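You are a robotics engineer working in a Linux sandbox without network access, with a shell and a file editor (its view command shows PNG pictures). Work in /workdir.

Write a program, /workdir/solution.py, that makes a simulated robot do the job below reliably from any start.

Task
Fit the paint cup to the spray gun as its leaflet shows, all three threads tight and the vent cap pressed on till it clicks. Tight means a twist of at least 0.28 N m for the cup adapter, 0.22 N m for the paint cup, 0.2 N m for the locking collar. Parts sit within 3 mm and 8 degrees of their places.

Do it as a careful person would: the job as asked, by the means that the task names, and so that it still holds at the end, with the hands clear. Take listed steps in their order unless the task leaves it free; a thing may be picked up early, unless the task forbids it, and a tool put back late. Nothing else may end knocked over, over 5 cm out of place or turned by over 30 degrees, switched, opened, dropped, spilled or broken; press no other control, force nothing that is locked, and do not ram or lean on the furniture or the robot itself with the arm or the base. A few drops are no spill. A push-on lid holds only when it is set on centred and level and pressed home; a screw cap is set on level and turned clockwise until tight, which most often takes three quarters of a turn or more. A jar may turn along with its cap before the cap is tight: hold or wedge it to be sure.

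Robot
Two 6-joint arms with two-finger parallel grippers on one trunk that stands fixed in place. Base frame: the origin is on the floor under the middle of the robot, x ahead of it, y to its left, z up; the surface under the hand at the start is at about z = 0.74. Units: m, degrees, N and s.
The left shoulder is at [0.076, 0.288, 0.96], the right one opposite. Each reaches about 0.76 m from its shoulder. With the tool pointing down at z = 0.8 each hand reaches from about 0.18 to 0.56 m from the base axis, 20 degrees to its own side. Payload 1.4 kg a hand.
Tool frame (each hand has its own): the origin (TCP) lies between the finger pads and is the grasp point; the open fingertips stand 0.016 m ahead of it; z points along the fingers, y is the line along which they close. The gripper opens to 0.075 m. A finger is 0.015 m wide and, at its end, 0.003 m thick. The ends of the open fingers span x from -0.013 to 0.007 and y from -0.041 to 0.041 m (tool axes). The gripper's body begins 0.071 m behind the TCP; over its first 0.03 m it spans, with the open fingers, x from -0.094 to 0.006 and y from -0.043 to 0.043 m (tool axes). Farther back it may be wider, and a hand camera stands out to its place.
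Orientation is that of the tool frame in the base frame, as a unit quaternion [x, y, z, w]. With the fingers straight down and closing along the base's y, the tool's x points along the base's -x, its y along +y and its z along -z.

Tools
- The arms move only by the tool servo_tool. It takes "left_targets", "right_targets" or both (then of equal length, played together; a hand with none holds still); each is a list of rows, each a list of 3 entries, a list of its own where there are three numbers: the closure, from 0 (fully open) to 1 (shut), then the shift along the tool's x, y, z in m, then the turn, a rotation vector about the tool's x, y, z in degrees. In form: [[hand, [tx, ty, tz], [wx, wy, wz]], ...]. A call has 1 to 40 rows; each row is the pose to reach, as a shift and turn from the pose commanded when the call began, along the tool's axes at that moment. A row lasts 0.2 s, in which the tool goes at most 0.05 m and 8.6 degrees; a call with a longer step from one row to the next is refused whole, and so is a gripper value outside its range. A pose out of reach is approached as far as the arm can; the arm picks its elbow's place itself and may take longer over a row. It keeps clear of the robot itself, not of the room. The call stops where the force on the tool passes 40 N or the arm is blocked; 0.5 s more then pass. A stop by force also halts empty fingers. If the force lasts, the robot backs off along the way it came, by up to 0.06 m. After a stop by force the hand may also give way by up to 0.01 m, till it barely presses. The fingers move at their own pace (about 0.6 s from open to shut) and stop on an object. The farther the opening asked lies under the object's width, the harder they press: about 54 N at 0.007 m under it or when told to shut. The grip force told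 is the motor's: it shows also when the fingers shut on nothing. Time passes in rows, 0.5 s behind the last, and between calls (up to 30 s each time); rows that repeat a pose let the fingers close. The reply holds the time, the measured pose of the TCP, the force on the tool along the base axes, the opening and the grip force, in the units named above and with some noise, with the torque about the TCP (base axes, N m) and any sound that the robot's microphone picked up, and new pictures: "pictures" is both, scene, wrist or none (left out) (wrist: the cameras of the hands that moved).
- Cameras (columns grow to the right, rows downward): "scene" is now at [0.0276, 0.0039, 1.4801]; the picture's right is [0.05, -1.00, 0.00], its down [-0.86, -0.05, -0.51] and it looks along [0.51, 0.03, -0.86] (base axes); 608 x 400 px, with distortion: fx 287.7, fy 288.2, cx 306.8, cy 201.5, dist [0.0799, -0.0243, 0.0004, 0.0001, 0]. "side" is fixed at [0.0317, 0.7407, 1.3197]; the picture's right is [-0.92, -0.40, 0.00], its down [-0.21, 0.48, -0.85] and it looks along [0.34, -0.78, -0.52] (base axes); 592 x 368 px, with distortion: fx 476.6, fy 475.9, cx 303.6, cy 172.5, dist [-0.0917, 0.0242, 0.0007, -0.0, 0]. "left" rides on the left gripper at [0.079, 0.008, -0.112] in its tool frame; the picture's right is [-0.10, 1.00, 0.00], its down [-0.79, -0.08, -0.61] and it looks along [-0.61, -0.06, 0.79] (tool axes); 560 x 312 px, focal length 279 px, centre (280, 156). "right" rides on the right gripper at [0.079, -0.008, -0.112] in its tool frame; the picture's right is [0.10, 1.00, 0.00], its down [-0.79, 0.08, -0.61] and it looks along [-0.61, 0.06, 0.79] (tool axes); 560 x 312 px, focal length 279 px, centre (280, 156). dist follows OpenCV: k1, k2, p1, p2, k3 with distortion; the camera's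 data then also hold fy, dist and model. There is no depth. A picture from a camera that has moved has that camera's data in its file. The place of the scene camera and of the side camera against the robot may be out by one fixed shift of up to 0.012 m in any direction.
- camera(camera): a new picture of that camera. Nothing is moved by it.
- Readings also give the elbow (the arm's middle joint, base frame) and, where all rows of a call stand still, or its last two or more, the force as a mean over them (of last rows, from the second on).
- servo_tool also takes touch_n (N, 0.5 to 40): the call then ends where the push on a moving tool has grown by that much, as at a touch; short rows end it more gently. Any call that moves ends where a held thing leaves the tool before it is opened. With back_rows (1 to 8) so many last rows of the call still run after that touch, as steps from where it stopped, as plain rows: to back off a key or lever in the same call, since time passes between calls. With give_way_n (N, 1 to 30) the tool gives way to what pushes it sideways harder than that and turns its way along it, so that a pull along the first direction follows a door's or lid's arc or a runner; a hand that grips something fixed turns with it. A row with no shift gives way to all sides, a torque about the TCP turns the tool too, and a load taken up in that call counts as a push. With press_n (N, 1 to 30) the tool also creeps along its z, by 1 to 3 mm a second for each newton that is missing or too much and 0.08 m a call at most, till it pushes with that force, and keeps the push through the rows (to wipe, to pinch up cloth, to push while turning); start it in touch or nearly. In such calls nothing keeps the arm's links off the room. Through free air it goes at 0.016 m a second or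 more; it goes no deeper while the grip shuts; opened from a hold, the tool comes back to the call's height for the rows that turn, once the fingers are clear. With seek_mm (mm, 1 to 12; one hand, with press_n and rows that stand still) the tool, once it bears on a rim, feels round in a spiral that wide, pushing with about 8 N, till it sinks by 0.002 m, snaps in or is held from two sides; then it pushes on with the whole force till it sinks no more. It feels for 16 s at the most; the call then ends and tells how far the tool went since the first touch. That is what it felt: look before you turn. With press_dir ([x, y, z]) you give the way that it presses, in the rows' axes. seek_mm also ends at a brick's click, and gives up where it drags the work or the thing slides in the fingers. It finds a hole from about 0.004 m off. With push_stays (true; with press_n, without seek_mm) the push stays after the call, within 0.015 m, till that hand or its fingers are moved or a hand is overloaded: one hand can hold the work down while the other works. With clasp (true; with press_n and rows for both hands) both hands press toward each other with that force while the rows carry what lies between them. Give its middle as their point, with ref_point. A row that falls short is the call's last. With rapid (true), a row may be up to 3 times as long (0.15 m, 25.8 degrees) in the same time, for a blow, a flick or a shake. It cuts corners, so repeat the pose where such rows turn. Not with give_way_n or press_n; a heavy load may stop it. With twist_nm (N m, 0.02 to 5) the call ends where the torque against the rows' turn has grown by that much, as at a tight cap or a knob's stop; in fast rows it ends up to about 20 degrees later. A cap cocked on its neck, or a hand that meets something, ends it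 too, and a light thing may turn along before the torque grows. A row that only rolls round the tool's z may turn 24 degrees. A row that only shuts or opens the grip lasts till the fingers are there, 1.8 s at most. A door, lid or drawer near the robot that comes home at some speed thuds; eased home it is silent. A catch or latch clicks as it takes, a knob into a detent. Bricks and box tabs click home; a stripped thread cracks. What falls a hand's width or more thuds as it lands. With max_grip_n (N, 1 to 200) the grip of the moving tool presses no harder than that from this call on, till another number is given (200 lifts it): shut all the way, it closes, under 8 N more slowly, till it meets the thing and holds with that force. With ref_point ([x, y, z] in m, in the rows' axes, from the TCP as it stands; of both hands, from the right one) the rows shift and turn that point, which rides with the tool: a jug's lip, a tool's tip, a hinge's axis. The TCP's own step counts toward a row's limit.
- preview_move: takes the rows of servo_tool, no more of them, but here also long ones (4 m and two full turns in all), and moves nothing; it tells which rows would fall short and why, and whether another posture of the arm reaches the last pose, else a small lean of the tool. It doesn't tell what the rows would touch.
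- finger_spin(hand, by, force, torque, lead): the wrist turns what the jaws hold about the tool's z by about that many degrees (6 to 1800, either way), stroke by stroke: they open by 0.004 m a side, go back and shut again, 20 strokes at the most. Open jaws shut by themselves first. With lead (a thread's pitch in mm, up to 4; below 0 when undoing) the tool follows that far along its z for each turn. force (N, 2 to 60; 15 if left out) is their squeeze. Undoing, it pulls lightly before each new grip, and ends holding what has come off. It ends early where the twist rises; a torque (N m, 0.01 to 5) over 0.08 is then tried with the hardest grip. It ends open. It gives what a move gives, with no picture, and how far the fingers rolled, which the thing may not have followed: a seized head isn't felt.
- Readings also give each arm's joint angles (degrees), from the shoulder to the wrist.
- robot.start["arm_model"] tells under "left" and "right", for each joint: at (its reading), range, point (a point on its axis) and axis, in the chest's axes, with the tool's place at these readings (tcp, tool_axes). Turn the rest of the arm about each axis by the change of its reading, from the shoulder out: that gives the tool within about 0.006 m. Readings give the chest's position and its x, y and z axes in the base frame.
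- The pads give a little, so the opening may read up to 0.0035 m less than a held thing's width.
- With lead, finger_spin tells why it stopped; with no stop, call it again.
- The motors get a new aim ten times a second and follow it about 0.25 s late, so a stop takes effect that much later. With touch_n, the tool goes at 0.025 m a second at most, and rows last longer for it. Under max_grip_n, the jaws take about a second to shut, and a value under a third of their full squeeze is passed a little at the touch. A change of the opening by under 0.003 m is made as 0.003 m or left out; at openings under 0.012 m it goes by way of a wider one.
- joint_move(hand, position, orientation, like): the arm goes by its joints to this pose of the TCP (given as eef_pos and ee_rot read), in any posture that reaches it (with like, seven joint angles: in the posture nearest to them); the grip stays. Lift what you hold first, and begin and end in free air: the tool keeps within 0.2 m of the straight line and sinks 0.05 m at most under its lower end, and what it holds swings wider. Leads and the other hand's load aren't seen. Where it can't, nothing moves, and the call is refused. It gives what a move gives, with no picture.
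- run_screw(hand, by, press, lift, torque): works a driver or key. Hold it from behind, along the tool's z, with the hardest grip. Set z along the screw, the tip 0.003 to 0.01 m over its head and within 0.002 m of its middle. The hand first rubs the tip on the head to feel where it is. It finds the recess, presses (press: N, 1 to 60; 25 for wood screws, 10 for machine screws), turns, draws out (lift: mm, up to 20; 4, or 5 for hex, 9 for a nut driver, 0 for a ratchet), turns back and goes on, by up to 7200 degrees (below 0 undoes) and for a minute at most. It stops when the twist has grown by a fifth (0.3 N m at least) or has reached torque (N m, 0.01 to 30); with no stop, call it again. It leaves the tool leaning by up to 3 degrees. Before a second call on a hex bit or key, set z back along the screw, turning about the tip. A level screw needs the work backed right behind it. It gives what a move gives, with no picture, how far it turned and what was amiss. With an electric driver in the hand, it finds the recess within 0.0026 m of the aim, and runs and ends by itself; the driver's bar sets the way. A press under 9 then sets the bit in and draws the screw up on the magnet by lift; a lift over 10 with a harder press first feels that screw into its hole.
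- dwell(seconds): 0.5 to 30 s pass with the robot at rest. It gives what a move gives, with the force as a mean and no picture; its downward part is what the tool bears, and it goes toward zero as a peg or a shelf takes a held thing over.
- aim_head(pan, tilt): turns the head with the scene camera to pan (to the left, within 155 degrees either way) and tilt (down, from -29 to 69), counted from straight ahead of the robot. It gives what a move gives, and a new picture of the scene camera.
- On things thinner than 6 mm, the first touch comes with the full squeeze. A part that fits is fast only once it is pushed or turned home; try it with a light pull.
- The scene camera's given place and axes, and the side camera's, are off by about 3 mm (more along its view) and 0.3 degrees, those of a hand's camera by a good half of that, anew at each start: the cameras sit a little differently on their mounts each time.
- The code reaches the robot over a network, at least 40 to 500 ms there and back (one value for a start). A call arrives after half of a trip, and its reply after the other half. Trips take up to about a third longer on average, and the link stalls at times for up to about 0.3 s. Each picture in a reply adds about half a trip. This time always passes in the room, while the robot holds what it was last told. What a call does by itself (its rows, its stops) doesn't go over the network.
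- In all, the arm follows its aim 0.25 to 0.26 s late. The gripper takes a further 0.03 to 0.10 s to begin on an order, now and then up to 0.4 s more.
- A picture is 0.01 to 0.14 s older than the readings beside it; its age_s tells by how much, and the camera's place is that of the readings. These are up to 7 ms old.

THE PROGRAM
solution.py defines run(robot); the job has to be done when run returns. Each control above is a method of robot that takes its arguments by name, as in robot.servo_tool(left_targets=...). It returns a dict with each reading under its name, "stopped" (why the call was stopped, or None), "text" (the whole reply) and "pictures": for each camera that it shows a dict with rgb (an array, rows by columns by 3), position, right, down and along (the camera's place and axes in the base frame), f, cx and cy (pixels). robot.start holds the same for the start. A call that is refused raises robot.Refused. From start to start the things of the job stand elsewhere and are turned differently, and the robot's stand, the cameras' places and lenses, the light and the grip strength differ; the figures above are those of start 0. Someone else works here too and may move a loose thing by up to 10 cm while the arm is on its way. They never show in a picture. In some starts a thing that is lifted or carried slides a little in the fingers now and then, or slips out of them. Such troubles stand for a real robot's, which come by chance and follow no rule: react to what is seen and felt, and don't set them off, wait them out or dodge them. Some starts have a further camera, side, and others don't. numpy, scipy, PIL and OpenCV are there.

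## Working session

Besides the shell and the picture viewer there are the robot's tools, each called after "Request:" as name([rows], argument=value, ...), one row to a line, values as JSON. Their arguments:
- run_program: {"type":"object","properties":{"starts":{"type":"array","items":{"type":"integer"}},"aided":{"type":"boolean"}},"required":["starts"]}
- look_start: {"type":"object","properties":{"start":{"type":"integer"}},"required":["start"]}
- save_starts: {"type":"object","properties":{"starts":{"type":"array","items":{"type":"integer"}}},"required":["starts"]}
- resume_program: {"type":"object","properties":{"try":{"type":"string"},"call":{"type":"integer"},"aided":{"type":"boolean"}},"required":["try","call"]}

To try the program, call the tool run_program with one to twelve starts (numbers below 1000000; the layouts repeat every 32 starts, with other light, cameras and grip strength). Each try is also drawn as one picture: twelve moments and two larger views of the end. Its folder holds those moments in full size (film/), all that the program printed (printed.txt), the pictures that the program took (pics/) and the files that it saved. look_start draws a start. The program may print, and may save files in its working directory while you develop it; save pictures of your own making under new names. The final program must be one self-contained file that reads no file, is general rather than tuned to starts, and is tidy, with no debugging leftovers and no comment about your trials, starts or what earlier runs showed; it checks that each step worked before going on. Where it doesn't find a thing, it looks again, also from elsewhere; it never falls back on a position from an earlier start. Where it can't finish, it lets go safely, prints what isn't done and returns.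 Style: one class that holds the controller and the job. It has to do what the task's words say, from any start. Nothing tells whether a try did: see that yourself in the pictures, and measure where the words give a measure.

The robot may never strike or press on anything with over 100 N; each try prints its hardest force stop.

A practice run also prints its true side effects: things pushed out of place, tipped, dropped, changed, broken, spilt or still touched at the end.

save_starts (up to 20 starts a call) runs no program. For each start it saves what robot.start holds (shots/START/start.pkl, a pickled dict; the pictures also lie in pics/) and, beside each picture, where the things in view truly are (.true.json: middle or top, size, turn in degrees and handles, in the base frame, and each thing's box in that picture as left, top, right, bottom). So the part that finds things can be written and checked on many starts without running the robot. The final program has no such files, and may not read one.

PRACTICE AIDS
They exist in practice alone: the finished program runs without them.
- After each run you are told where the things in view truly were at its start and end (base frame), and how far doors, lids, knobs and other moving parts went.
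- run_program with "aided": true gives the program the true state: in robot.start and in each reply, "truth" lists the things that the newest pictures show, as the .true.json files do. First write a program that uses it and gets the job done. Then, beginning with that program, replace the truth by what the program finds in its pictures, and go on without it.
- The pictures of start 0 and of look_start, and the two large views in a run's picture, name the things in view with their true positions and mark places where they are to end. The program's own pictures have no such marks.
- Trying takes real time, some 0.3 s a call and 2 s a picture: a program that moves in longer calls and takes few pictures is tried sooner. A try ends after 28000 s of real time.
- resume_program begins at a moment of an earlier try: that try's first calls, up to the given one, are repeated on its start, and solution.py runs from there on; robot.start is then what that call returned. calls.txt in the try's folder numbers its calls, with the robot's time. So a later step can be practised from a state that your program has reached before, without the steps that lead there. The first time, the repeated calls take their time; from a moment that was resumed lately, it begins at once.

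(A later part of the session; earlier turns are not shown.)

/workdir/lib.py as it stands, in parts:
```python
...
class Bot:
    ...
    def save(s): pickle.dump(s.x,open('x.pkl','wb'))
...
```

```bash
cd /workdir && sed -n 760,1100p job.py
```

```text
        for _ in range(5):
            views = self.locate(name)
            for other in set(self.gone(views)) - {name}:
                with suppress(Setback):
                    self.locate(other)
            try:
                grip = self.plan_grip(name, onto_gun)
            except NoWay:
                self.drag_out(name, views)
                continue
            self.grasp(grip, views)
            self.slide(grip.hand, 0.006 * UP, step=0.003)
            self.withdraw(grip.hand)
            self.require_firm_hold(grip.hand)
            if grip.goal is None:
                return grip.hand
            self.set_down(grip.hand)
            if not onto_gun:
                return None
        raise Setback(f"the {name} could not be gripped the right way up")

    def clear_the_way(self):
        """Move now the parts that would be hard to get at once the cup stands on the gun."""
        for name in [name for name in list(PARTS)[4:] if name in self.loose]:
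            now, later = (self.grip_costs(PARTS[name].grips, self.grounded(self.loose[name]), PICK_PLAY, things).min()
                          for things in (self.obstacles(but=name), self.obstacles_at(name)))
            self.note("later", name, now, later)
            if later > now + 3:
                try:
                    self.empty_hands()
                    self.fetch(name, onto_gun=False)
                except Setback as setback:
                    self.recover(setback)

    # ------------------------------------------------------------ setting a part on the gun

    def offset(self, name, thing):
        """Where a body's foot is from a part's seat: sideways, and how high; and by how many degrees it leans."""
        seat = self.seat(name)
        off = thing.origin - seat.origin
        return off - (off @ seat.axis) * seat.axis, off @ seat.axis, degrees_between(thing.axis, seat.axis)

    def headroom(self, name):
        """The height over its seat at which a part clears everything on the gun."""
        inlet = self.stack[0]
        return max((top.origin - inlet.origin) @ inlet.axis + top.shape.high for top in self.stack) - PARTS[name].seat

    def bring(self, name, hand):
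        """Carry the held part to just over the gun, with the hand on its own side."""
        way, hover = self.held[hand].way, self.headroom(name) + 0.01
        hinges = poses_round(self.seat(name), BEARINGS, way.pitch[0], way.level[0])[1][:, :, 1]
        costs = self.seating_costs(name, way)[list(SIDE).index(hand), 0] - hinges @ pointing(-45 * SIDE[hand], 0)[:, 1]
        try:
            self.carry(hand, self.seat(name, hover + 0.35 * PARTS[name].shape.high), costs)
        except NoWay:
            self.carry(hand, self.seat(name, hover), costs)
        self.require_firm_hold(hand)
        side, height, _ = self.offset(name, self.in_hand(hand))
        self.slide(hand, (hover - height) * UP - side, step=0.005)

    def watch(self, name, hand):
        """Measure the held part against the gun: in its own hand's camera, and from two sides in the other's."""
        watching = self.look_round([OTHER[hand]], self.in_hand(hand).origin, 0.19, 12)
        if len(watching) < (2 if self.held[hand].way.pitch[0] < 0 else 1):
            raise Setback(f"the {name} cannot be watched in this grip")
        for view in watching:
            view.eye = view.eye - best_shift([(self.stack, view, 1)], 0.008, [self.in_hand(hand), *self.stack])[0]
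        own, thing = self.check_grip(hand, watching), self.in_hand(hand)
        line_up(thing, self.stack, own, watching, 0.009)
        self.held[hand].thing = in_tool(thing, *self.pose(hand))
        self.note("line", name, thing, [own, *watching], hand)
        return self.offset(name, thing)

    def steer(self, name, hand, rise):
        """Move the held part, upright, to a height over its seat."""
        thing, goal = self.in_hand(hand), self.seat(name, rise)
        turn, shift = swing(thing.axis, goal.axis), goal.origin - thing.origin
        step = max(0.001, np.linalg.norm(shift) / 6)
        if self.slide(hand, shift, turn * (np.linalg.norm(turn) > 0.008), thing.origin, step) == TOO_FAR:
            raise NoWay(f"the {name} cannot be held upright over the gun in this grip")
        return self.offset(name, self.in_hand(hand))

    def hover(self, name, hand):
        """Bring the held part to just over the mouth of its mate."""
        entry, height = PARTS[name].entry, self.offset(name, self.in_hand(hand))[1]
        self.steer(name, hand, max(entry + 0.005, min(height, self.headroom(name) + 0.003)))
        for _ in range(2):
            side, height, _ = self.steer(name, hand, entry + 0.002)
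            self.show(hand, "  hover")
            if np.linalg.norm(side) < 0.0006 and height < entry + 0.0035:
                break

    def dab(self, name, hand, level, count):
        """Dab the held part on what it meets at this height, lifting and aiming anew, until it slips past."""
        up = self.stack[0].axis
        side, height, _ = self.offset(name, self.in_hand(hand))
        self.slide(hand, -(height - level + 0.005) * up - 0.5 * side, step=0.001)
        for left in range(count - 1, -1, -1):
            side, height, _ = self.offset(name, self.in_hand(hand))
            if height > level - 0.002 and (self.read_pose(hand)[0] - self.aim[hand][0]) @ up < 0.003:
                self.slide(hand, -0.003 * up, step=0.001)
                side, height, _ = self.offset(name, self.in_hand(hand))
            self.show(hand, f"dab {left}")
            if height < level - 0.002:
                return True
            place, axes = self.aim[hand]
            rises = (0.005, 0.009, 0.009, 0.006, 0.004, 0.002, 0.001, 0.0) if left else (0.005, 0.01)
            self.play(hand, [(place - 0.5 * side + rise * up, axes) for rise in rises])
        return False

    def set_on(self, name, hand):
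        """Line the held part up with its mate, let it slip in as far as it goes, and let go."""
        kit, lowered = PARTS[name], 0
        for _ in range(14):
            side, height, lean = self.watch(name, hand)
            inside = height < kit.entry - 0.0015 and np.linalg.norm(side) < 0.004
            if inside and (height < kit.proud + 0.003 or lowered > 3):
                self.let_go(hand, self.held[hand].radius)
                return self.withdraw(hand)
            if inside:
                self.steer(name, hand, height)
                if lowered > 1 and not self.dab(name, hand, height, 4):
                    lowered += 0.5
                    continue
            elif np.linalg.norm(side) > 0.007 or lean > 6:
                self.slide(hand, max(0.0, self.headroom(name) + 0.008 - height) * UP, step=0.005)
                self.steer(name, hand, self.headroom(name) + 0.008)
                continue
            else:
                self.hover(name, hand)
                if not self.dab(name, hand, kit.entry, 10):
                    continue
            self.lower(hand, -self.stack[0].axis, self.offset(name, self.in_hand(hand))[1], self.stack[0].origin)
            self.relax(hand)
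            lowered += 1
        raise Setback(f"the {name} does not slip onto its mate")

    def inspect(self, name, hand):
        """Measure how a part sits on the gun, and return the views; none if it is not there."""
        kit, under = PARTS[name], self.seat(name, PARTS[name].proud)
        if name in self.loose and np.linalg.norm(self.offset(name, self.loose[name])[0]) > 0.06:
            return []
        views = self.look_round([hand, OTHER[hand]], under.origin + 0.7 * kit.shape.high * UP, 0.19, 20)
        if not views:
            raise NoWay("neither hand can look at the gun")
        search(self.stack, views, 0.008, [under])
        tried = [self.seat(name, rise) for rise in np.arange(0, self.headroom(name) + 0.004, 0.004)]
        thing = max(tried, key=lambda thing: search([thing], views, 0.003, self.stack))
        groups = [group(self.stack, 0.002, 0.7), group([thing], 0.002, 4)]
        groups[0].first_axis = UP
        fit(groups, views, (3, 2, 2, 1.5, 1.5))
        thing.score = rating(thing, views, self.stack)
        if thing.score < (LIKELY if self.is_in(name, thing) else SURE):
            tipped = find_part(kit.shape, [middle(self.seat(name, kit.entry))], views, None, self.stack)
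            thing = tipped if tipped and tipped.score > thing.score else thing
        self.note("inspect", name, thing, views)
        if thing.score < LIKELY:
            return []
        self.loose[name] = thing
        return views

    def is_in(self, name, thing):
        """Whether a part has slipped onto its mate as far as it goes without being screwed or pressed."""
        side, rise, lean = self.offset(name, thing)
        return rise < PARTS[name].proud + 0.002 and np.linalg.norm(side) < 0.004 and lean < 20

    # ------------------------------------------------------------ screwing and pressing

    def twist(self, hand, count=1):
        """The torque about the gun's axis with which the gripped part resists a clockwise turn."""
        inlet, torques = self.stack[0], []
        for reading in range(count):
            if reading:
                self.call("dwell", seconds=0.5)
            leverage = np.cross(self.pose(hand)[0] - inlet.origin, self.reply[hand + "_ft_force"])
            torques.append((self.reply[hand + "_torque"] + leverage) @ inlet.axis)
        return np.mean(torques)

    def swivel(self, hand, degrees, **options):
        """Turn a hand about the gun's axis, anticlockwise."""
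        inlet = self.stack[0]
        return self.slide(hand, np.zeros(3), np.radians(degrees) * inlet.axis, inlet.origin, **options)

    def room_to_turn(self, plan):
        (u, v), hinge = across(self.stack[0].axis), self.pose(plan.hand)[1][:, 1]
        return (np.degrees(np.arctan2(-hinge @ u, hinge @ v)) - plan.first + plan.arc + 60) % 360 - 60

    def draw_near(self, name, hand, pose_at, views):
        """Come up to a part on the gun, checking where it is from close by; `pose_at` gives the tool's pose for it."""
        self.park(OTHER[hand])
        place, axes = pose_at()
        self.travel(hand, place + self.way_out(hand, place, axes, OPEN * (1 - self.closure[hand])), axes)
        if not self.sight(hand, [*self.stack, self.loose[name]], [], views, 0.3):
            raise Setback("the gun is no longer where it was")
        self.approach(hand, *pose_at())

    def take_hold(self, plan, force, rise):
        """Turn the open hand back to its first bearing and grip the part there."""
        self.swivel(plan.hand, plan.arc - self.room_to_turn(plan))
        self.settle(plan.hand, *poses_round(self.seat(plan.name, rise), plan.first, plan.pitch, plan.level), 0.0015)
        self.set_opening(plan.hand, 0, force)
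        if abs(self.width(plan.hand) - 2 * plan.radius + 0.001) > 0.004:
            self.let_go(plan.hand, plan.radius)
            raise Setback(f"the {plan.name} is not where it should be on the gun")

    def screw(self, plan, rise, views):
        """Run a part down its thread with a light grip, then tighten it in small steps with a firm one."""
        kit, hand, turned, idle, held = PARTS[plan.name], plan.hand, 0.0, [0.05], 0
        self.note("turning", plan)
        if plan.arc < 20:
            raise NoWay(f"neither hand can turn the {plan.name}")
        self.closure[hand] = 1 - min(1, (2 * plan.radius + RELEASE_PLAY) / OPEN)
        self.draw_near(plan.name, hand, lambda: poses_round(self.seat(plan.name, rise), plan.first - plan.arc / 2,
                                                            plan.pitch, plan.level), views)
        for _ in range(6 + int(360 * (kit.turns + 1) / plan.arc)):
            if not held:
                self.take_hold(plan, SPIN_GRIP, max(0.0, rise - kit.proud * turned / (360 * kit.turns)))
                self.slide(hand, -0.003 * self.stack[0].axis)
                room = self.room_to_turn(plan)
                snug = self.swivel(hand, -room, twist_nm=0.1)
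                turned += room - self.room_to_turn(plan)
                idle += [] if snug else [self.twist(hand)]
                self.show(hand, f"turn {turned:.0f} tw {self.twist(hand):.2f}")
                self.let_go(hand, plan.radius)
                if not snug and turned < 360 * kit.turns + 30:
                    continue
            twist = self.tighten(plan, AMPLE * kit.twist, np.clip(np.median(idle), 0.03, 0.1))
            held = held + 1 if twist > kit.twist else 0
            if twist >= AMPLE * kit.twist or held > 1:
                return self.withdraw(hand)
        raise Setback(f"the {plan.name} turns without getting tight")

    def tighten(self, plan, wanted, friction):
        """Turn a part on until it resists with the wanted twist or the stroke ends; returns the twist it bore."""
        hand, twists = plan.hand, [0.0] * 5
        self.take_hold(plan, FULL_GRIP if plan.radius < 0.02 else FIRM_GRIP, 0.0)
        while twists[-1] < wanted and self.room_to_turn(plan) > max(3, plan.arc - 70):
            self.swivel(hand, -float(np.clip((0.35 - twists[-1]) / 0.06, 1.5, 4)))
            twist = self.twist(hand) - friction
            twists.append(self.twist(hand, 4 if twist > wanted - 0.05 else 2) - friction if twist > 0.15 else twist)
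            self.show(hand, f"tight {plan.arc - self.room_to_turn(plan):.1f} tw {twists[-1] + friction:.2f}")
        self.let_go(hand, plan.radius)
        return twists[-1] if twists[-1] >= wanted else sorted(twists)[-5]

    def press_home(self, name, hand, views):
        """Push a part down with the shut fingertips, harder and harder until it clicks."""
        def top():
            return self.seat(name, PARTS[name].shape.high).origin

        rise = self.offset(name, self.loose[name])[1]
        frames = pointing(*combinations(np.arange(-100, 101, 10), np.arange(10, 70, 2.5)))
        q = self.solve(hand, top() + 0.02 * UP - frames @ PUSHING_TIP, frames)
        cost = -frames[:, 2, 2] ** 2 + 0.1 * shortfall(self.slack(hand, q), 15)
        axes = frames[np.argmin(cost + 9 * ((self.slack(hand, q) < 6) | (self.clearance(hand, q, 0) < 0.005)))]
        self.closure[hand] = 1.0
        self.draw_near(name, hand, lambda: (top() + (rise + 0.002) * UP - axes @ PUSHING_TIP, axes), views)
        place = top() - axes @ PUSHING_TIP
        for force in range(3, 31, 3):
            stopped = self.lean_on(hand, place, axes, np.outer([force - 2, force - 1, force, force], -UP), PUSHING_TIP)
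            self.show(hand, f"press {force} {(self.pose(hand)[0] + self.pose(hand)[1] @ PUSHING_TIP - top()) * 1000}")
            if stopped or (self.clicked and force >= 15):
                break
        if not stopped:
            self.lean_on(hand, place, axes, np.outer(np.arange(force, -1, -3), -UP), PUSHING_TIP)
        self.slide(hand, 0.03 * UP, step=0.008)

    # ------------------------------------------------------------ the steps

    def recover(self, setback):
        """After a setback, leave both hands empty and in free air."""
        print(f"Setback: {setback}.")
        self.note("SETBACK", setback)
        with suppress(Setback):
            self.empty_hands()
        for hand in SIDE:
            with suppress(Setback):
                if self.clearance(hand, self.joints(hand), self.width(hand)) < 0.012:
                    self.withdraw(hand)

    def empty_hands(self):
        """Let go of a held part on the gun if it is in its mate, and otherwise set it down on the board."""
        for hand, grip in [(hand, grip) for hand, grip in self.held.items() if grip]:
            side, height, _ = self.offset(grip.name, self.in_hand(hand))
            if np.linalg.norm(side) < 0.004 and height < PARTS[grip.name].entry - 0.0015:
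                self.let_go(hand, grip.radius)
                continue
            if np.linalg.norm(side) < 0.05:
                self.slide(hand, max(0.0, self.headroom(grip.name) + 0.015 - height) * UP, step=0.005)
            self.set_down(hand)

    def fit_part(self, name):
        """Take a part from wherever it is to its seat, and make it fast there."""
        kit, plan = PARTS[name], self.plan_turning(name)
        begun, fast, self.clicked, self.shunned = False, not (kit.twist or kit.clicks), False, []
        for _ in range(14):
            if self.reply["clock"] > PATIENCE:
                break
            try:
                self.last_grip = None
                self.empty_hands()
                views = self.inspect(name, plan.hand) if begun else []
                if not views:
                    begun = True
                    hand = self.fetch(name)
                    self.bring(name, hand)
                    self.set_on(name, hand)
                    continue
                rise, fast = self.offset(name, self.loose[name])[1], fast or (kit.clicks and self.clicked)
                if not self.is_in(name, self.loose[name]):
                    grip = self.plan_grip(name, onto_gun=True)
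                    self.grasp(grip, views)
                    if not grip.goal:
                        self.set_on(name, grip.hand)
                elif fast and rise < 0.002:
                    del self.loose[name]
                    return self.stack.append(self.seat(name))
                elif kit.twist:
                    self.screw(plan, max(rise, 0.0), views)
                    fast = True
                else:
                    self.press_home(name, plan.hand, views)
            except Setback as setback:
                self.shunned += [self.last_grip] if self.last_grip else []
                self.recover(setback)
        raise Setback(f"the {name} could not be fitted")

    def run(self):
        to_do = list(PARTS)
        try:
            self.take_stock(self.survey())
            self.clear_the_way()
            while to_do:
                self.fit_part(to_do[0])
                print(f"The {to_do.pop(0)} is fitted.")
                self.checkpoint()
        except Setback as setback:
            self.recover(setback)
            print(f"Not done: {', '.join(to_do)}.")
        for hand in SIDE:
            with suppress(Setback):
                self.park(hand)
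```

```bash
cd /workdir && cat parts.py; cat b.sh full.py lg.sh sm.sh; cat final.py; ls runs/029_start412/pics | grep png | tr '\n' ' '
```

```text
from vis import *

# ---------------------------------------------------------------- the kit, in the leaflet's order
# Colours are ranges of hue (degrees), saturation and brightness.
ANY = (-999, 999)
RED, ORANGE = ((-15, 17), (0.4, 9), ANY), ((16, 33), (0.52, 9), ANY)
BRASS, YELLOW = ((27, 50), (0.6, 9), ANY), ((39, 62), (0.54, 9), ANY)
GREEN, BLUE = ((68, 150), (0.25, 9), ANY), ((205, 245), (0.3, 9), ANY)
WHITE, GREY, BLACK = (ANY, (-9, 0.24), (0.45, 9)), (ANY, (-9, 0.2), (0.12, 0.78)), (ANY, (-9, 0.4), (-9, 0.36))
WOOD, STEEL = ((22, 48), (0.22, 0.62), (0.2, 9)), (ANY, (-9, 0.25), ANY)
PINCH = np.array([-0.001, 0.0, 0.010])
FINGER_CORNERS = np.array([[0.006, 0, 0.016], [-0.007, 0, 0.016], [0.007, 0, 0], [-0.02, 0, -0.003]])


def ways_to_pinch(shape, bands, lowest):
    """Grips on a part: the radius pinched, the fingers' angle to its axis, the level on that axis between
    the pads, how long the line of contact is, and whether the fingertips stay high enough to seat the part."""
    rows = []
    for number, (radius, low, high) in enumerate(bands):
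        band, shut, opened = np.arange(low, high + 1e-6, 0.0005), *hand_balls(2 * radius + np.array([0.002, 0.012]))
        for pitch in range(-180, 180, 10 if number else 5):
            up = pointing(0, pitch)[2]
            least = lowest + ((PINCH - FINGER_CORNERS) @ up).max()
            for level in least + np.arange(-25, 15) * max(0.0015, (high - low) / (4 if number else 9)):
                x, _, z = (PINCH + (band - level)[:, None] * up).T
                contact = 0.0005 * ((x > -0.008) & (x < 0.006) & (z > -0.012) & (z < 0.0155)).sum()
                thing = body(shape, PINCH - level * up, up)
                if contact >= 0.004 and all((distance(thing, balls) - HAND_BALLS[:, 3]).min() > room
                                            for balls, room in ((shut, 0), (opened, 0.003))):
                    rows.append((radius, pitch, level, contact, number == 0 and level >= least and abs(pitch) <= 90))
    return np.rec.fromrecords(rows, names="radius, pitch, level, contact, seats")


def part(colour, profile, seat, entry, bands, lowest, proud=0, twist=0.0, turns=0, clicks=False):
    """Lengths in mm. The part's foot is `seat` over the inlet's boss when home, `entry` where it meets its mate,
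    and `proud` of its seat before it is screwed or pressed. Bands to pinch are radius, from and to; these and
    the `lowest` the fingertips may go count from the foot."""
    shape = solid(profile, colour)
    return Record(shape=shape, seat=seat / 1000, entry=(entry - seat) / 1000, proud=proud / 1000, twist=twist,
                  turns=turns, clicks=clicks, grips=ways_to_pinch(shape, np.array(bands) / 1000, lowest / 1000))


BOSS = solid([(0, -11), (10.8, -11), (10.8, 0), (0, 0)], RED)
SPIGOT = solid([(3.4, 0), (6, 0), (6, 14.6), (4.8, 16), (3.4, 16)], STEEL)
PARTS = {
    "sealing ring": part(GREEN, [(6.1, 0), (10.9, 0), (10.9, 8), (6.1, 8)],
                         seat=0, entry=16, bands=[(10.9, 0, 8)], lowest=1.2),
    "cup adapter": part(BRASS, [(6.3, 0), (13.4, 0), (13.4, 14), (9.3, 14), (9.3, 26), (6.3, 26)],
                        seat=8, entry=16, bands=[(13.4, 0, 14), (9.3, 14, 26)], lowest=2, proud=3, twist=0.28, turns=3),
    "plug filter": part(ORANGE, [(0, 0), (4.9, 0), (6, 1.1), (6, 3.8), (6, 10), (6, 14), (6, 20.2), (6, 22.9),
                                 (4.9, 24), (0, 24)],
                        seat=22, entry=34, bands=[(6, 1, 23)], lowest=13),
    "paint cup": part(GREY, [(9.4, 0), (13.1, 0), (13.1, 12.3), (25.7, 22.3), (25.7, 62), (22.9, 62), (22.9, 22.6),
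                             (9.4, 20)],
                      seat=22, entry=34, bands=[(25.7, 23, 62), (13.1, 0, 12)], lowest=26, proud=4,
                      twist=0.22, turns=2),
    "cup liner": part(WHITE, [(0, 0), (20.7, 0), (22.7, 2), (22.7, 36), (26, 36), (26, 45), (20.1, 45), (20.1, 3),
                              (0, 3)],
                      seat=48, entry=80.3, bands=[(26, 36, 45), (22.7, 4, 35)], lowest=35),
    "paint strainer": part(YELLOW, [(16.7, 0), (19.8, 0), (19.8, 8.8), (25.9, 8.8), (25.9, 17), (16.7, 17)],
                           seat=84.2, entry=93, bands=[(25.9, 8.8, 17)], lowest=8),
    "cup lid": part(BLUE, [(0, 0), (16.3, 0), (16.3, 6), (25.9, 6), (25.9, 9.8), (10.7, 9.8), (10.7, 20.5),
                           (5.5, 20.5), (5.5, 27.7), (4.6, 29), (0, 29)],
                    seat=95.2, entry=101.2, bands=[(10.7, 9.8, 20.5), (25.9, 6, 10)], lowest=11.5),
    "locking collar": part(BLACK, [(26.5, 0), (29.1, 0), (29.1, 37), (17.7, 37), (17.7, 32.5), (26.5, 32.5)],
                           seat=72.5, entry=105, bands=[(29.1, 0, 37)], lowest=4, proud=6, twist=0.2, turns=2),
    "vent cap": part(RED, [(5.8, 0), (9.9, 0), (9.9, 11.8), (8, 14), (0, 14), (0, 11), (5.8, 11)],
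                     seat=115.7, entry=124.2, bands=[(9.9, 0, 12)], lowest=2, proud=3, clicks=True),
}
#!/bin/bash
cd /workdir; ./build.sh geo.py vis.py slf.py parts.py $( [ -f det.py ] && echo det.py ) job.py devj.py "$@"
from devj import *
def run(robot):
    Dev(robot).go()
#!/bin/bash
# compact log: lg.sh run [from] [to] [width]
awk -v a=${2:-0} -v b=${3:-99999} '{n=substr($1,2)+0; if(n>=a&&n<=b) print}' runs/$1/log.txt | sed -E 's/ tcp \[[^]]*\]//; s/ +/ /g; s/\[ /[/g; s/, / /g; s/; the commanded pose is now the measured one//; s/ age 0//; s/ part lag/ lag/' | cut -c1-${4:-190}
#!/bin/bash
# summary of a run without the small steps
./lg.sh $1 ${2:-0} ${3:-9999} 220 | grep -v "hover\|sink\|shut\|torque grew" | awk '{ if ($3=="dab") { printf "d"; nl=1 } else if ($3=="turn") { printf " t%s:%s", $4,$6; nl=1 } else if ($3=="snug") { printf " snug%s:%s", substr($4,1,1),$6; nl=1 } else if ($3=="tight") { printf " T%s:%s", $4,$6; nl=1 } else if ($3=="press") { printf " p%s", $4; nl=1 } else { if (nl) print ""; nl=0; print substr($0,1,'${4:-150}') } }'; echo
"""Builds the tidy solution.py."""
import re, py_compile
text = open('head.txt').read()
for f in 'geo.py vis.py slf.py parts.py det.py job.py'.split():
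    lines = [l for l in open(f).read().split('\n') if not re.match(r'from (geo|vis|slf|parts|det|job) import', l)
             and not re.search(r'self\.(note|show|checkpoint)\(', l)]
    text += '\n'.join(lines).strip('\n') + '\n\n\n'
text += 'def run(robot):\n    SprayGunJob(robot).run()\n'
open('solution.py', 'w').write(text)
py_compile.compile('solution.py', doraise=True)
print(len(text.split('\n')), 'lines; longest', max(map(len, text.split('\n'))))
000_left.png 000_right.png 000_scene.png 000_side.png 008_left.png 012_left.png 015_left.png 019_left.png 023_left.png 026_left.png 030_left.png 033_left.png 039_right.png 043_right.png 046_right.png 050_right.png 054_right.png 057_right.png 061_right.png 064_right.png 071_right.png 075_right.png 081_left.png 085_left.png 091_right.png 107_left.png 110_left.png 114_left.png 125_left.png 128_left.png 134_right.png 145_left.png 149_left.png 152_left.png 164_left.png 167_left.png 171_left.png 177_left.png 181_left.png 185_right.png 188_right.png 189_left.png 200_right.png 210_left.png 213_left.png 219_right.png 222_right.png 225_right.png 229_right.png 232_right.png 235_right.png 239_right.png 245_left.png 248_left.png 254_right.png 257_right.png 263_left.png 266_left.png 271_right.png 275_right.png 281_left.png 284_left.png 289_right.png 293_right.png 299_left.png 302_left.png 307_right.png 310_right.png 316_left.png 319_left.png 324_right.png 327_right.png 333_left.png 336_left.png 341_right.png 344_right.png 350_left.png 353_left.png 358_right.png 361_right.png 367_left.png 370_left.png 375_right.png 378_right.png 
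```

```bash
cd /workdir && python - <<'E'
from PIL import Image, ImageDraw
import glob
names='085_left 107_left 110_left 114_left 128_left 149_left 167_left 171_left 177_left 181_left 185_right 188_right 189_left 200_right 210_left 213_left 219_right 222_right 225_right 229_right'.split()
W,H=560,312
for k in range(2):
    sub=names[k*10:k*10+10]
    im=Image.new('RGB',(W*3,H*4))
    for i,n in enumerate(sub):
        p=Image.open(f'runs/029_start412/pics/{n}.png').convert('RGB'); ImageDraw.Draw(p).text((4,4),n,fill=(255,0,255)); im.paste(p,((i%3)*W,(i//3)*H))
    im.save(f'/tmp/m{k}.png')
E
cat devj.py
```

```text
from job import *
import pickle, os, json, copy, time, traceback
from PIL import Image
np.set_printoptions(precision=1,suppress=True,linewidth=200)
def truth_body(name,t,axis=UP):
    sh=PARTS[name].shape; return body(sh,np.array(t['centre'])-sh.middle*np.array(axis),axis)
def leaflet_block(t):
    x,y,z=t['centre']; ax=about(2,np.radians(t['yaw']+90)); foot=np.array([x,y,0.74])-ax@[0.0965,0,0]
    return box((0,-0.21,0),(0.05,0.21,0.3),foot,ax@about(1,np.radians(27)))
def draw(view,things,nudge=0,size=240,others=(),half=None,at=None):
    t=things[0]; at=middle(t) if at is None else at; c=project(view,at+nudge); half=(half or t.shape.reach*1.15)*view.focal/max(0.05,(at-view.eye)@view.axes[:,2])*(1+0.25*np.linalg.norm((c-view.centre)/view.focal)); s=size/2/half
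    M=np.array([[-s,0,size/2+s*c[0]],[0,-s,size/2+s*c[1]]]) if view.camera in SIDE else np.array([[s,0,size/2-s*c[0]],[0,s,size/2-s*c[1]]])
    im=cv2.warpAffine(view.rgb,M,(size,size),flags=cv2.INTER_CUBIC); im=(255*(im/255.)**0.7).astype(np.uint8)
    for t in things:
        e=seen_outline(t,view,[o for o in list(things)+list(others) if o is not t]); uv=(project(view,t.origin+e.points+nudge))@M[:,:2].T+M[:,2]
        for p,r in zip(uv,e.rim): cv2.circle(im,(int(round(p[0]*8)),int(round(p[1]*8))),5,(255,0,255) if r else (0,255,255),-1,8,3)
    return im
def sheet(ims,n=6,name='/workdir/tmp/m.png'):
    ims=list(ims)
    if not ims: return
    while len(ims)%n: ims.append(ims[0]*0)
    Image.fromarray(np.vstack([np.hstack(ims[i:i+n]) for i in range(0,len(ims),n)])).save(name)
SHAPES={'boss':BOSS,'spigot':SPIGOT,**{k:v.shape for k,v in PARTS.items()}}
class P(pickle.Pickler):
    def persistent_id(s,o):
        if isinstance(o,Record):
            for k,v in SHAPES.items():
                if o is v: return k
class U(pickle.Unpickler):
    def persistent_load(s,k): return SHAPES[k]
def dump(o,f):
    with open(f,'wb') as g: P(g).dump(o)
def undump(f):
    with open(f,'rb') as g: return U(g).load()
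def revive(v):
    if isinstance(v.rgb,bytes): v.rgb=cv2.imdecode(np.frombuffer(v.rgb,np.uint8),1)
    v.image=cv2.GaussianBlur(v.rgb.astype(np.float32),(0,0),0.6); v.maps={}; return v
def short(k): return k.split()[-1]
NOISE=('left_','right_','clock','chest','head','left joints allow','right joints allow','hardest press','stops so far')
class Enough(Exception): pass
class Dev(SprayGunJob):
    cap,most,setbacks=2900,6,0
    def __init__(s,robot):
        super().__init__(robot); s.T={}; s.n=0; s.ims=[]; s.views=[]; s.calls=[]; s.f=open('log.txt','w'); s.truth(); s.name=None; s.t0=time.time()
    def truth(s):
        for t in s.reply.get('truth',[]): s.T[t['name']]={**t,'n':s.n}
    def say(s,*a): print(f"[{s.n} {s.reply['clock']:.0f}]",*a,file=s.f,flush=True)
    def call(s,c,**k):
        r=super().call(c,**k); s.n+=1; s.truth(); s.calls.append((c,k,{a:b for a,b in r.items() if a not in('pictures','truth')},dict(s.aim)))
        t=[l for l in r['text'].split('\n') if l.strip() and not l.startswith(NOISE)]
        if t: s.say('   >',' | '.join(t)[:400])
        if r['clock']>s.cap or s.setbacks>s.most: raise Enough()
        return r
    def ask(s,c,**rows):
        r=super().ask(c,**rows)
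        if c!='preview_move': return r
        t=r['text']; s.n+=1; s.calls.append(('preview',rows,dict(s.calls[-1][2] if s.calls else {}),dict(s.aim)))
        if 'short by' in t: s.say('   PREVIEW',' | '.join(l for l in t.split('\n') if l.strip() and not l.startswith(NOISE))[:300])
        return r
    def view(s,c,p):
        v=super().view(c,p); v.eye0=v.eye; v.n=s.n; w=copy.copy(v); w.stack=[copy.copy(t) for t in s.stack]; w.held={h:t and s.in_hand(h) for h,t in s.held.items()}; del w.image,w.maps; w.T=dict(s.T); w.name=s.name
        w.rgb=cv2.imencode('.png',v.rgb)[1].tobytes(); w.loose={k:body(t.shape,t.origin,t.axis) for k,t in s.loose.items()}; s.views.append(w); return v
    def pic(s,im,text):
        cv2.putText(im,text,(2,12),0,0.42,(255,255,0)); s.ims.append(im)
    def off(s,name,t):
        if name not in s.T or 'spray gun' not in s.T: return ''
        return f"vs truth {((middle(t)-s.stack[0].origin)-(np.array(s.T[name]['centre'])-s.T['spray gun']['centre']-[0,0.017,0.046]))*1000} tilt {s.T[name]['tilt']} age {s.n-s.T[name]['n']}"
    def note(s,what,*a):
        if what=='inlet': s.say(what,a[0].origin*1000,'sup %.2f'%a[1],a[2],{h:np.degrees(e[:6]) for h,e in s.errors.items()})
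        elif what=='spot':
            name,t,vs,near=a
            if t is None: return s.say('spot',short(name),'NONE',len(vs))
            s.say('close' if near else 'spot',short(name),'%.2f'%t.score,(middle(t)-s.stack[0].origin)*1000,'tilt %.0f'%degrees_between(t.axis,UP),s.off(name,t))
            if near:
                for v in vs: s.pic(draw(v,[t],size=200,half=t.shape.reach*1.4),f'{s.n} close {t.score:.2f}')
        elif what=='gone':
            if a[1]<0.4: s.say(what,short(a[0]),'%.2f'%a[1])
        elif what=='later':
            if a[2]>a[1]+0.5 or a[2]>3: s.say(what,short(a[0]),'%.1f %.1f'%a[1:])
        elif what=='plan':
            G,c,pc=a; name,h,w,ax,g=G.name,G.hand,G.way[0],G.axes,G.goal; s.say(what,short(name),h,'r %.0f pitch %d level %.1f contact %.1f play %.0f cost %.1f/%.1f'%(w.radius*1000,w.pitch,w.level*1000,w.contact*1000,G.play*1000,pc,c),'z',ax[:,2]*100,'' if g is None else f'GOAL {(middle(g)-s.stack[0].origin)*1000} {g.axis*100}')
        elif what=='sight':
            sc,g,vs=a; s.say(what,'%.2f sup %.2f'%(sc,g.support),'moved',(g.pivot-g.first_pivot)*1000,'own',(g.pivot-vs[0].eye)*1000); s.pic(draw(vs[0],g.things[::-1],size=200,half=g.things[-1].shape.reach*1.4),f'{s.n} sight {sc:.2f}')
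        elif what=='grip':
            h,t,own,w=a; o=s.in_hand(h); d=(middle(t)-middle(o))*1000; s.gripnote=f"own {t.score:.2f} {degrees_between(t.axis,o.axis):.0f} {np.linalg.norm(d):.1f}"
            if not w:
                s.say('grip',s.gripnote,s.off(s.held[h].name,t))
                if np.linalg.norm(d)>4 or degrees_between(t.axis,o.axis)>4: s.pic(draw(own,[t],size=200,half=t.shape.reach*1.4),f'{s.n} grip {t.score:.2f}')
        elif what=='line':
            name,t,vs,h=a; side,ht,lean=s.offset(name,t)
            s.say(what,short(name),s.gripnote,'at',(side+ht*UP)*1000,'lean %.1f'%lean,'gun',np.degrees(s.stack[0].axis[:2]),s.off(name,t))
            for v in vs: s.pic(draw(v,[t]+s.stack,size=200,at=t.origin,half=max(0.025,t.shape.reach*1.2)),f'{s.n} {short(name)}')
        elif what=='inspect':
            name,t,vs=a; sc=t.score; side,ht,lean=s.offset(name,t)
            s.say(what,short(name),'%.2f'%sc,'at',(side+ht*UP)*1000,'lean %.1f'%lean,'gun',np.degrees(s.stack[0].axis[:2]),s.off(name,t))
            for v in vs: s.pic(draw(v,[t]+s.stack,size=200,half=max(0.025,t.shape.reach*1.3)),f'{s.n} insp {sc:.2f}')
        elif what=='turning': p=a[0]; s.say(what,p.hand,'pitch',p.pitch,'level %.1f'%(p.level*1000),'arc',p.arc)
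        else: s.say(what,*a); s.setbacks+=what=='SETBACK'
    def show(s,h,tag=''):
        p,R=s.read_pose(h); r=s.reply; x=''
        if s.held[h]: x=(s.in_hand(h).origin-s.seat(s.held[h].name).origin)*1000
        s.say(tag,'part',x,'tcp',s.pose(h)[0]*1000,'lag',(p-s.aim[h][0])*1000,'F',r[h+'_ft_force'],'T',r[h+'_torque'],'w',r[h+'_grip_width'],r[h+'_finger_force'])
    def fit_part(s,name):
        s.name=name; s.checkpoint(); s.say('====',name,'real %.0f'%(time.time()-s.t0)); return super().fit_part(name)
    def checkpoint(s,**extra):
        dump(({k:v for k,v in vars(s).items() if k not in('robot','reply','ims','views','calls','f','t0')},extra),f'cp{s.n}.pkl')
    def restore(s,f):
        d,extra=undump(f); vars(s).update(d); return extra
    def close(s):
        dump(s.views,'views.pkl'); pickle.dump(s.calls,open('calls.pkl','wb'))
        for i in range(0,len(s.ims),35): sheet(s.ims[i:i+35],7,f'sheet{i//35}.png')
    def go(s,f=None):
        try: (f or s.run)()
        except Enough: s.say('CAPPED'); print('capped')
        except BaseException: s.say('CRASH',traceback.format_exc()); raise
        finally: s.say('END real %.0f'%(time.time()-s.t0)); s.close()
```

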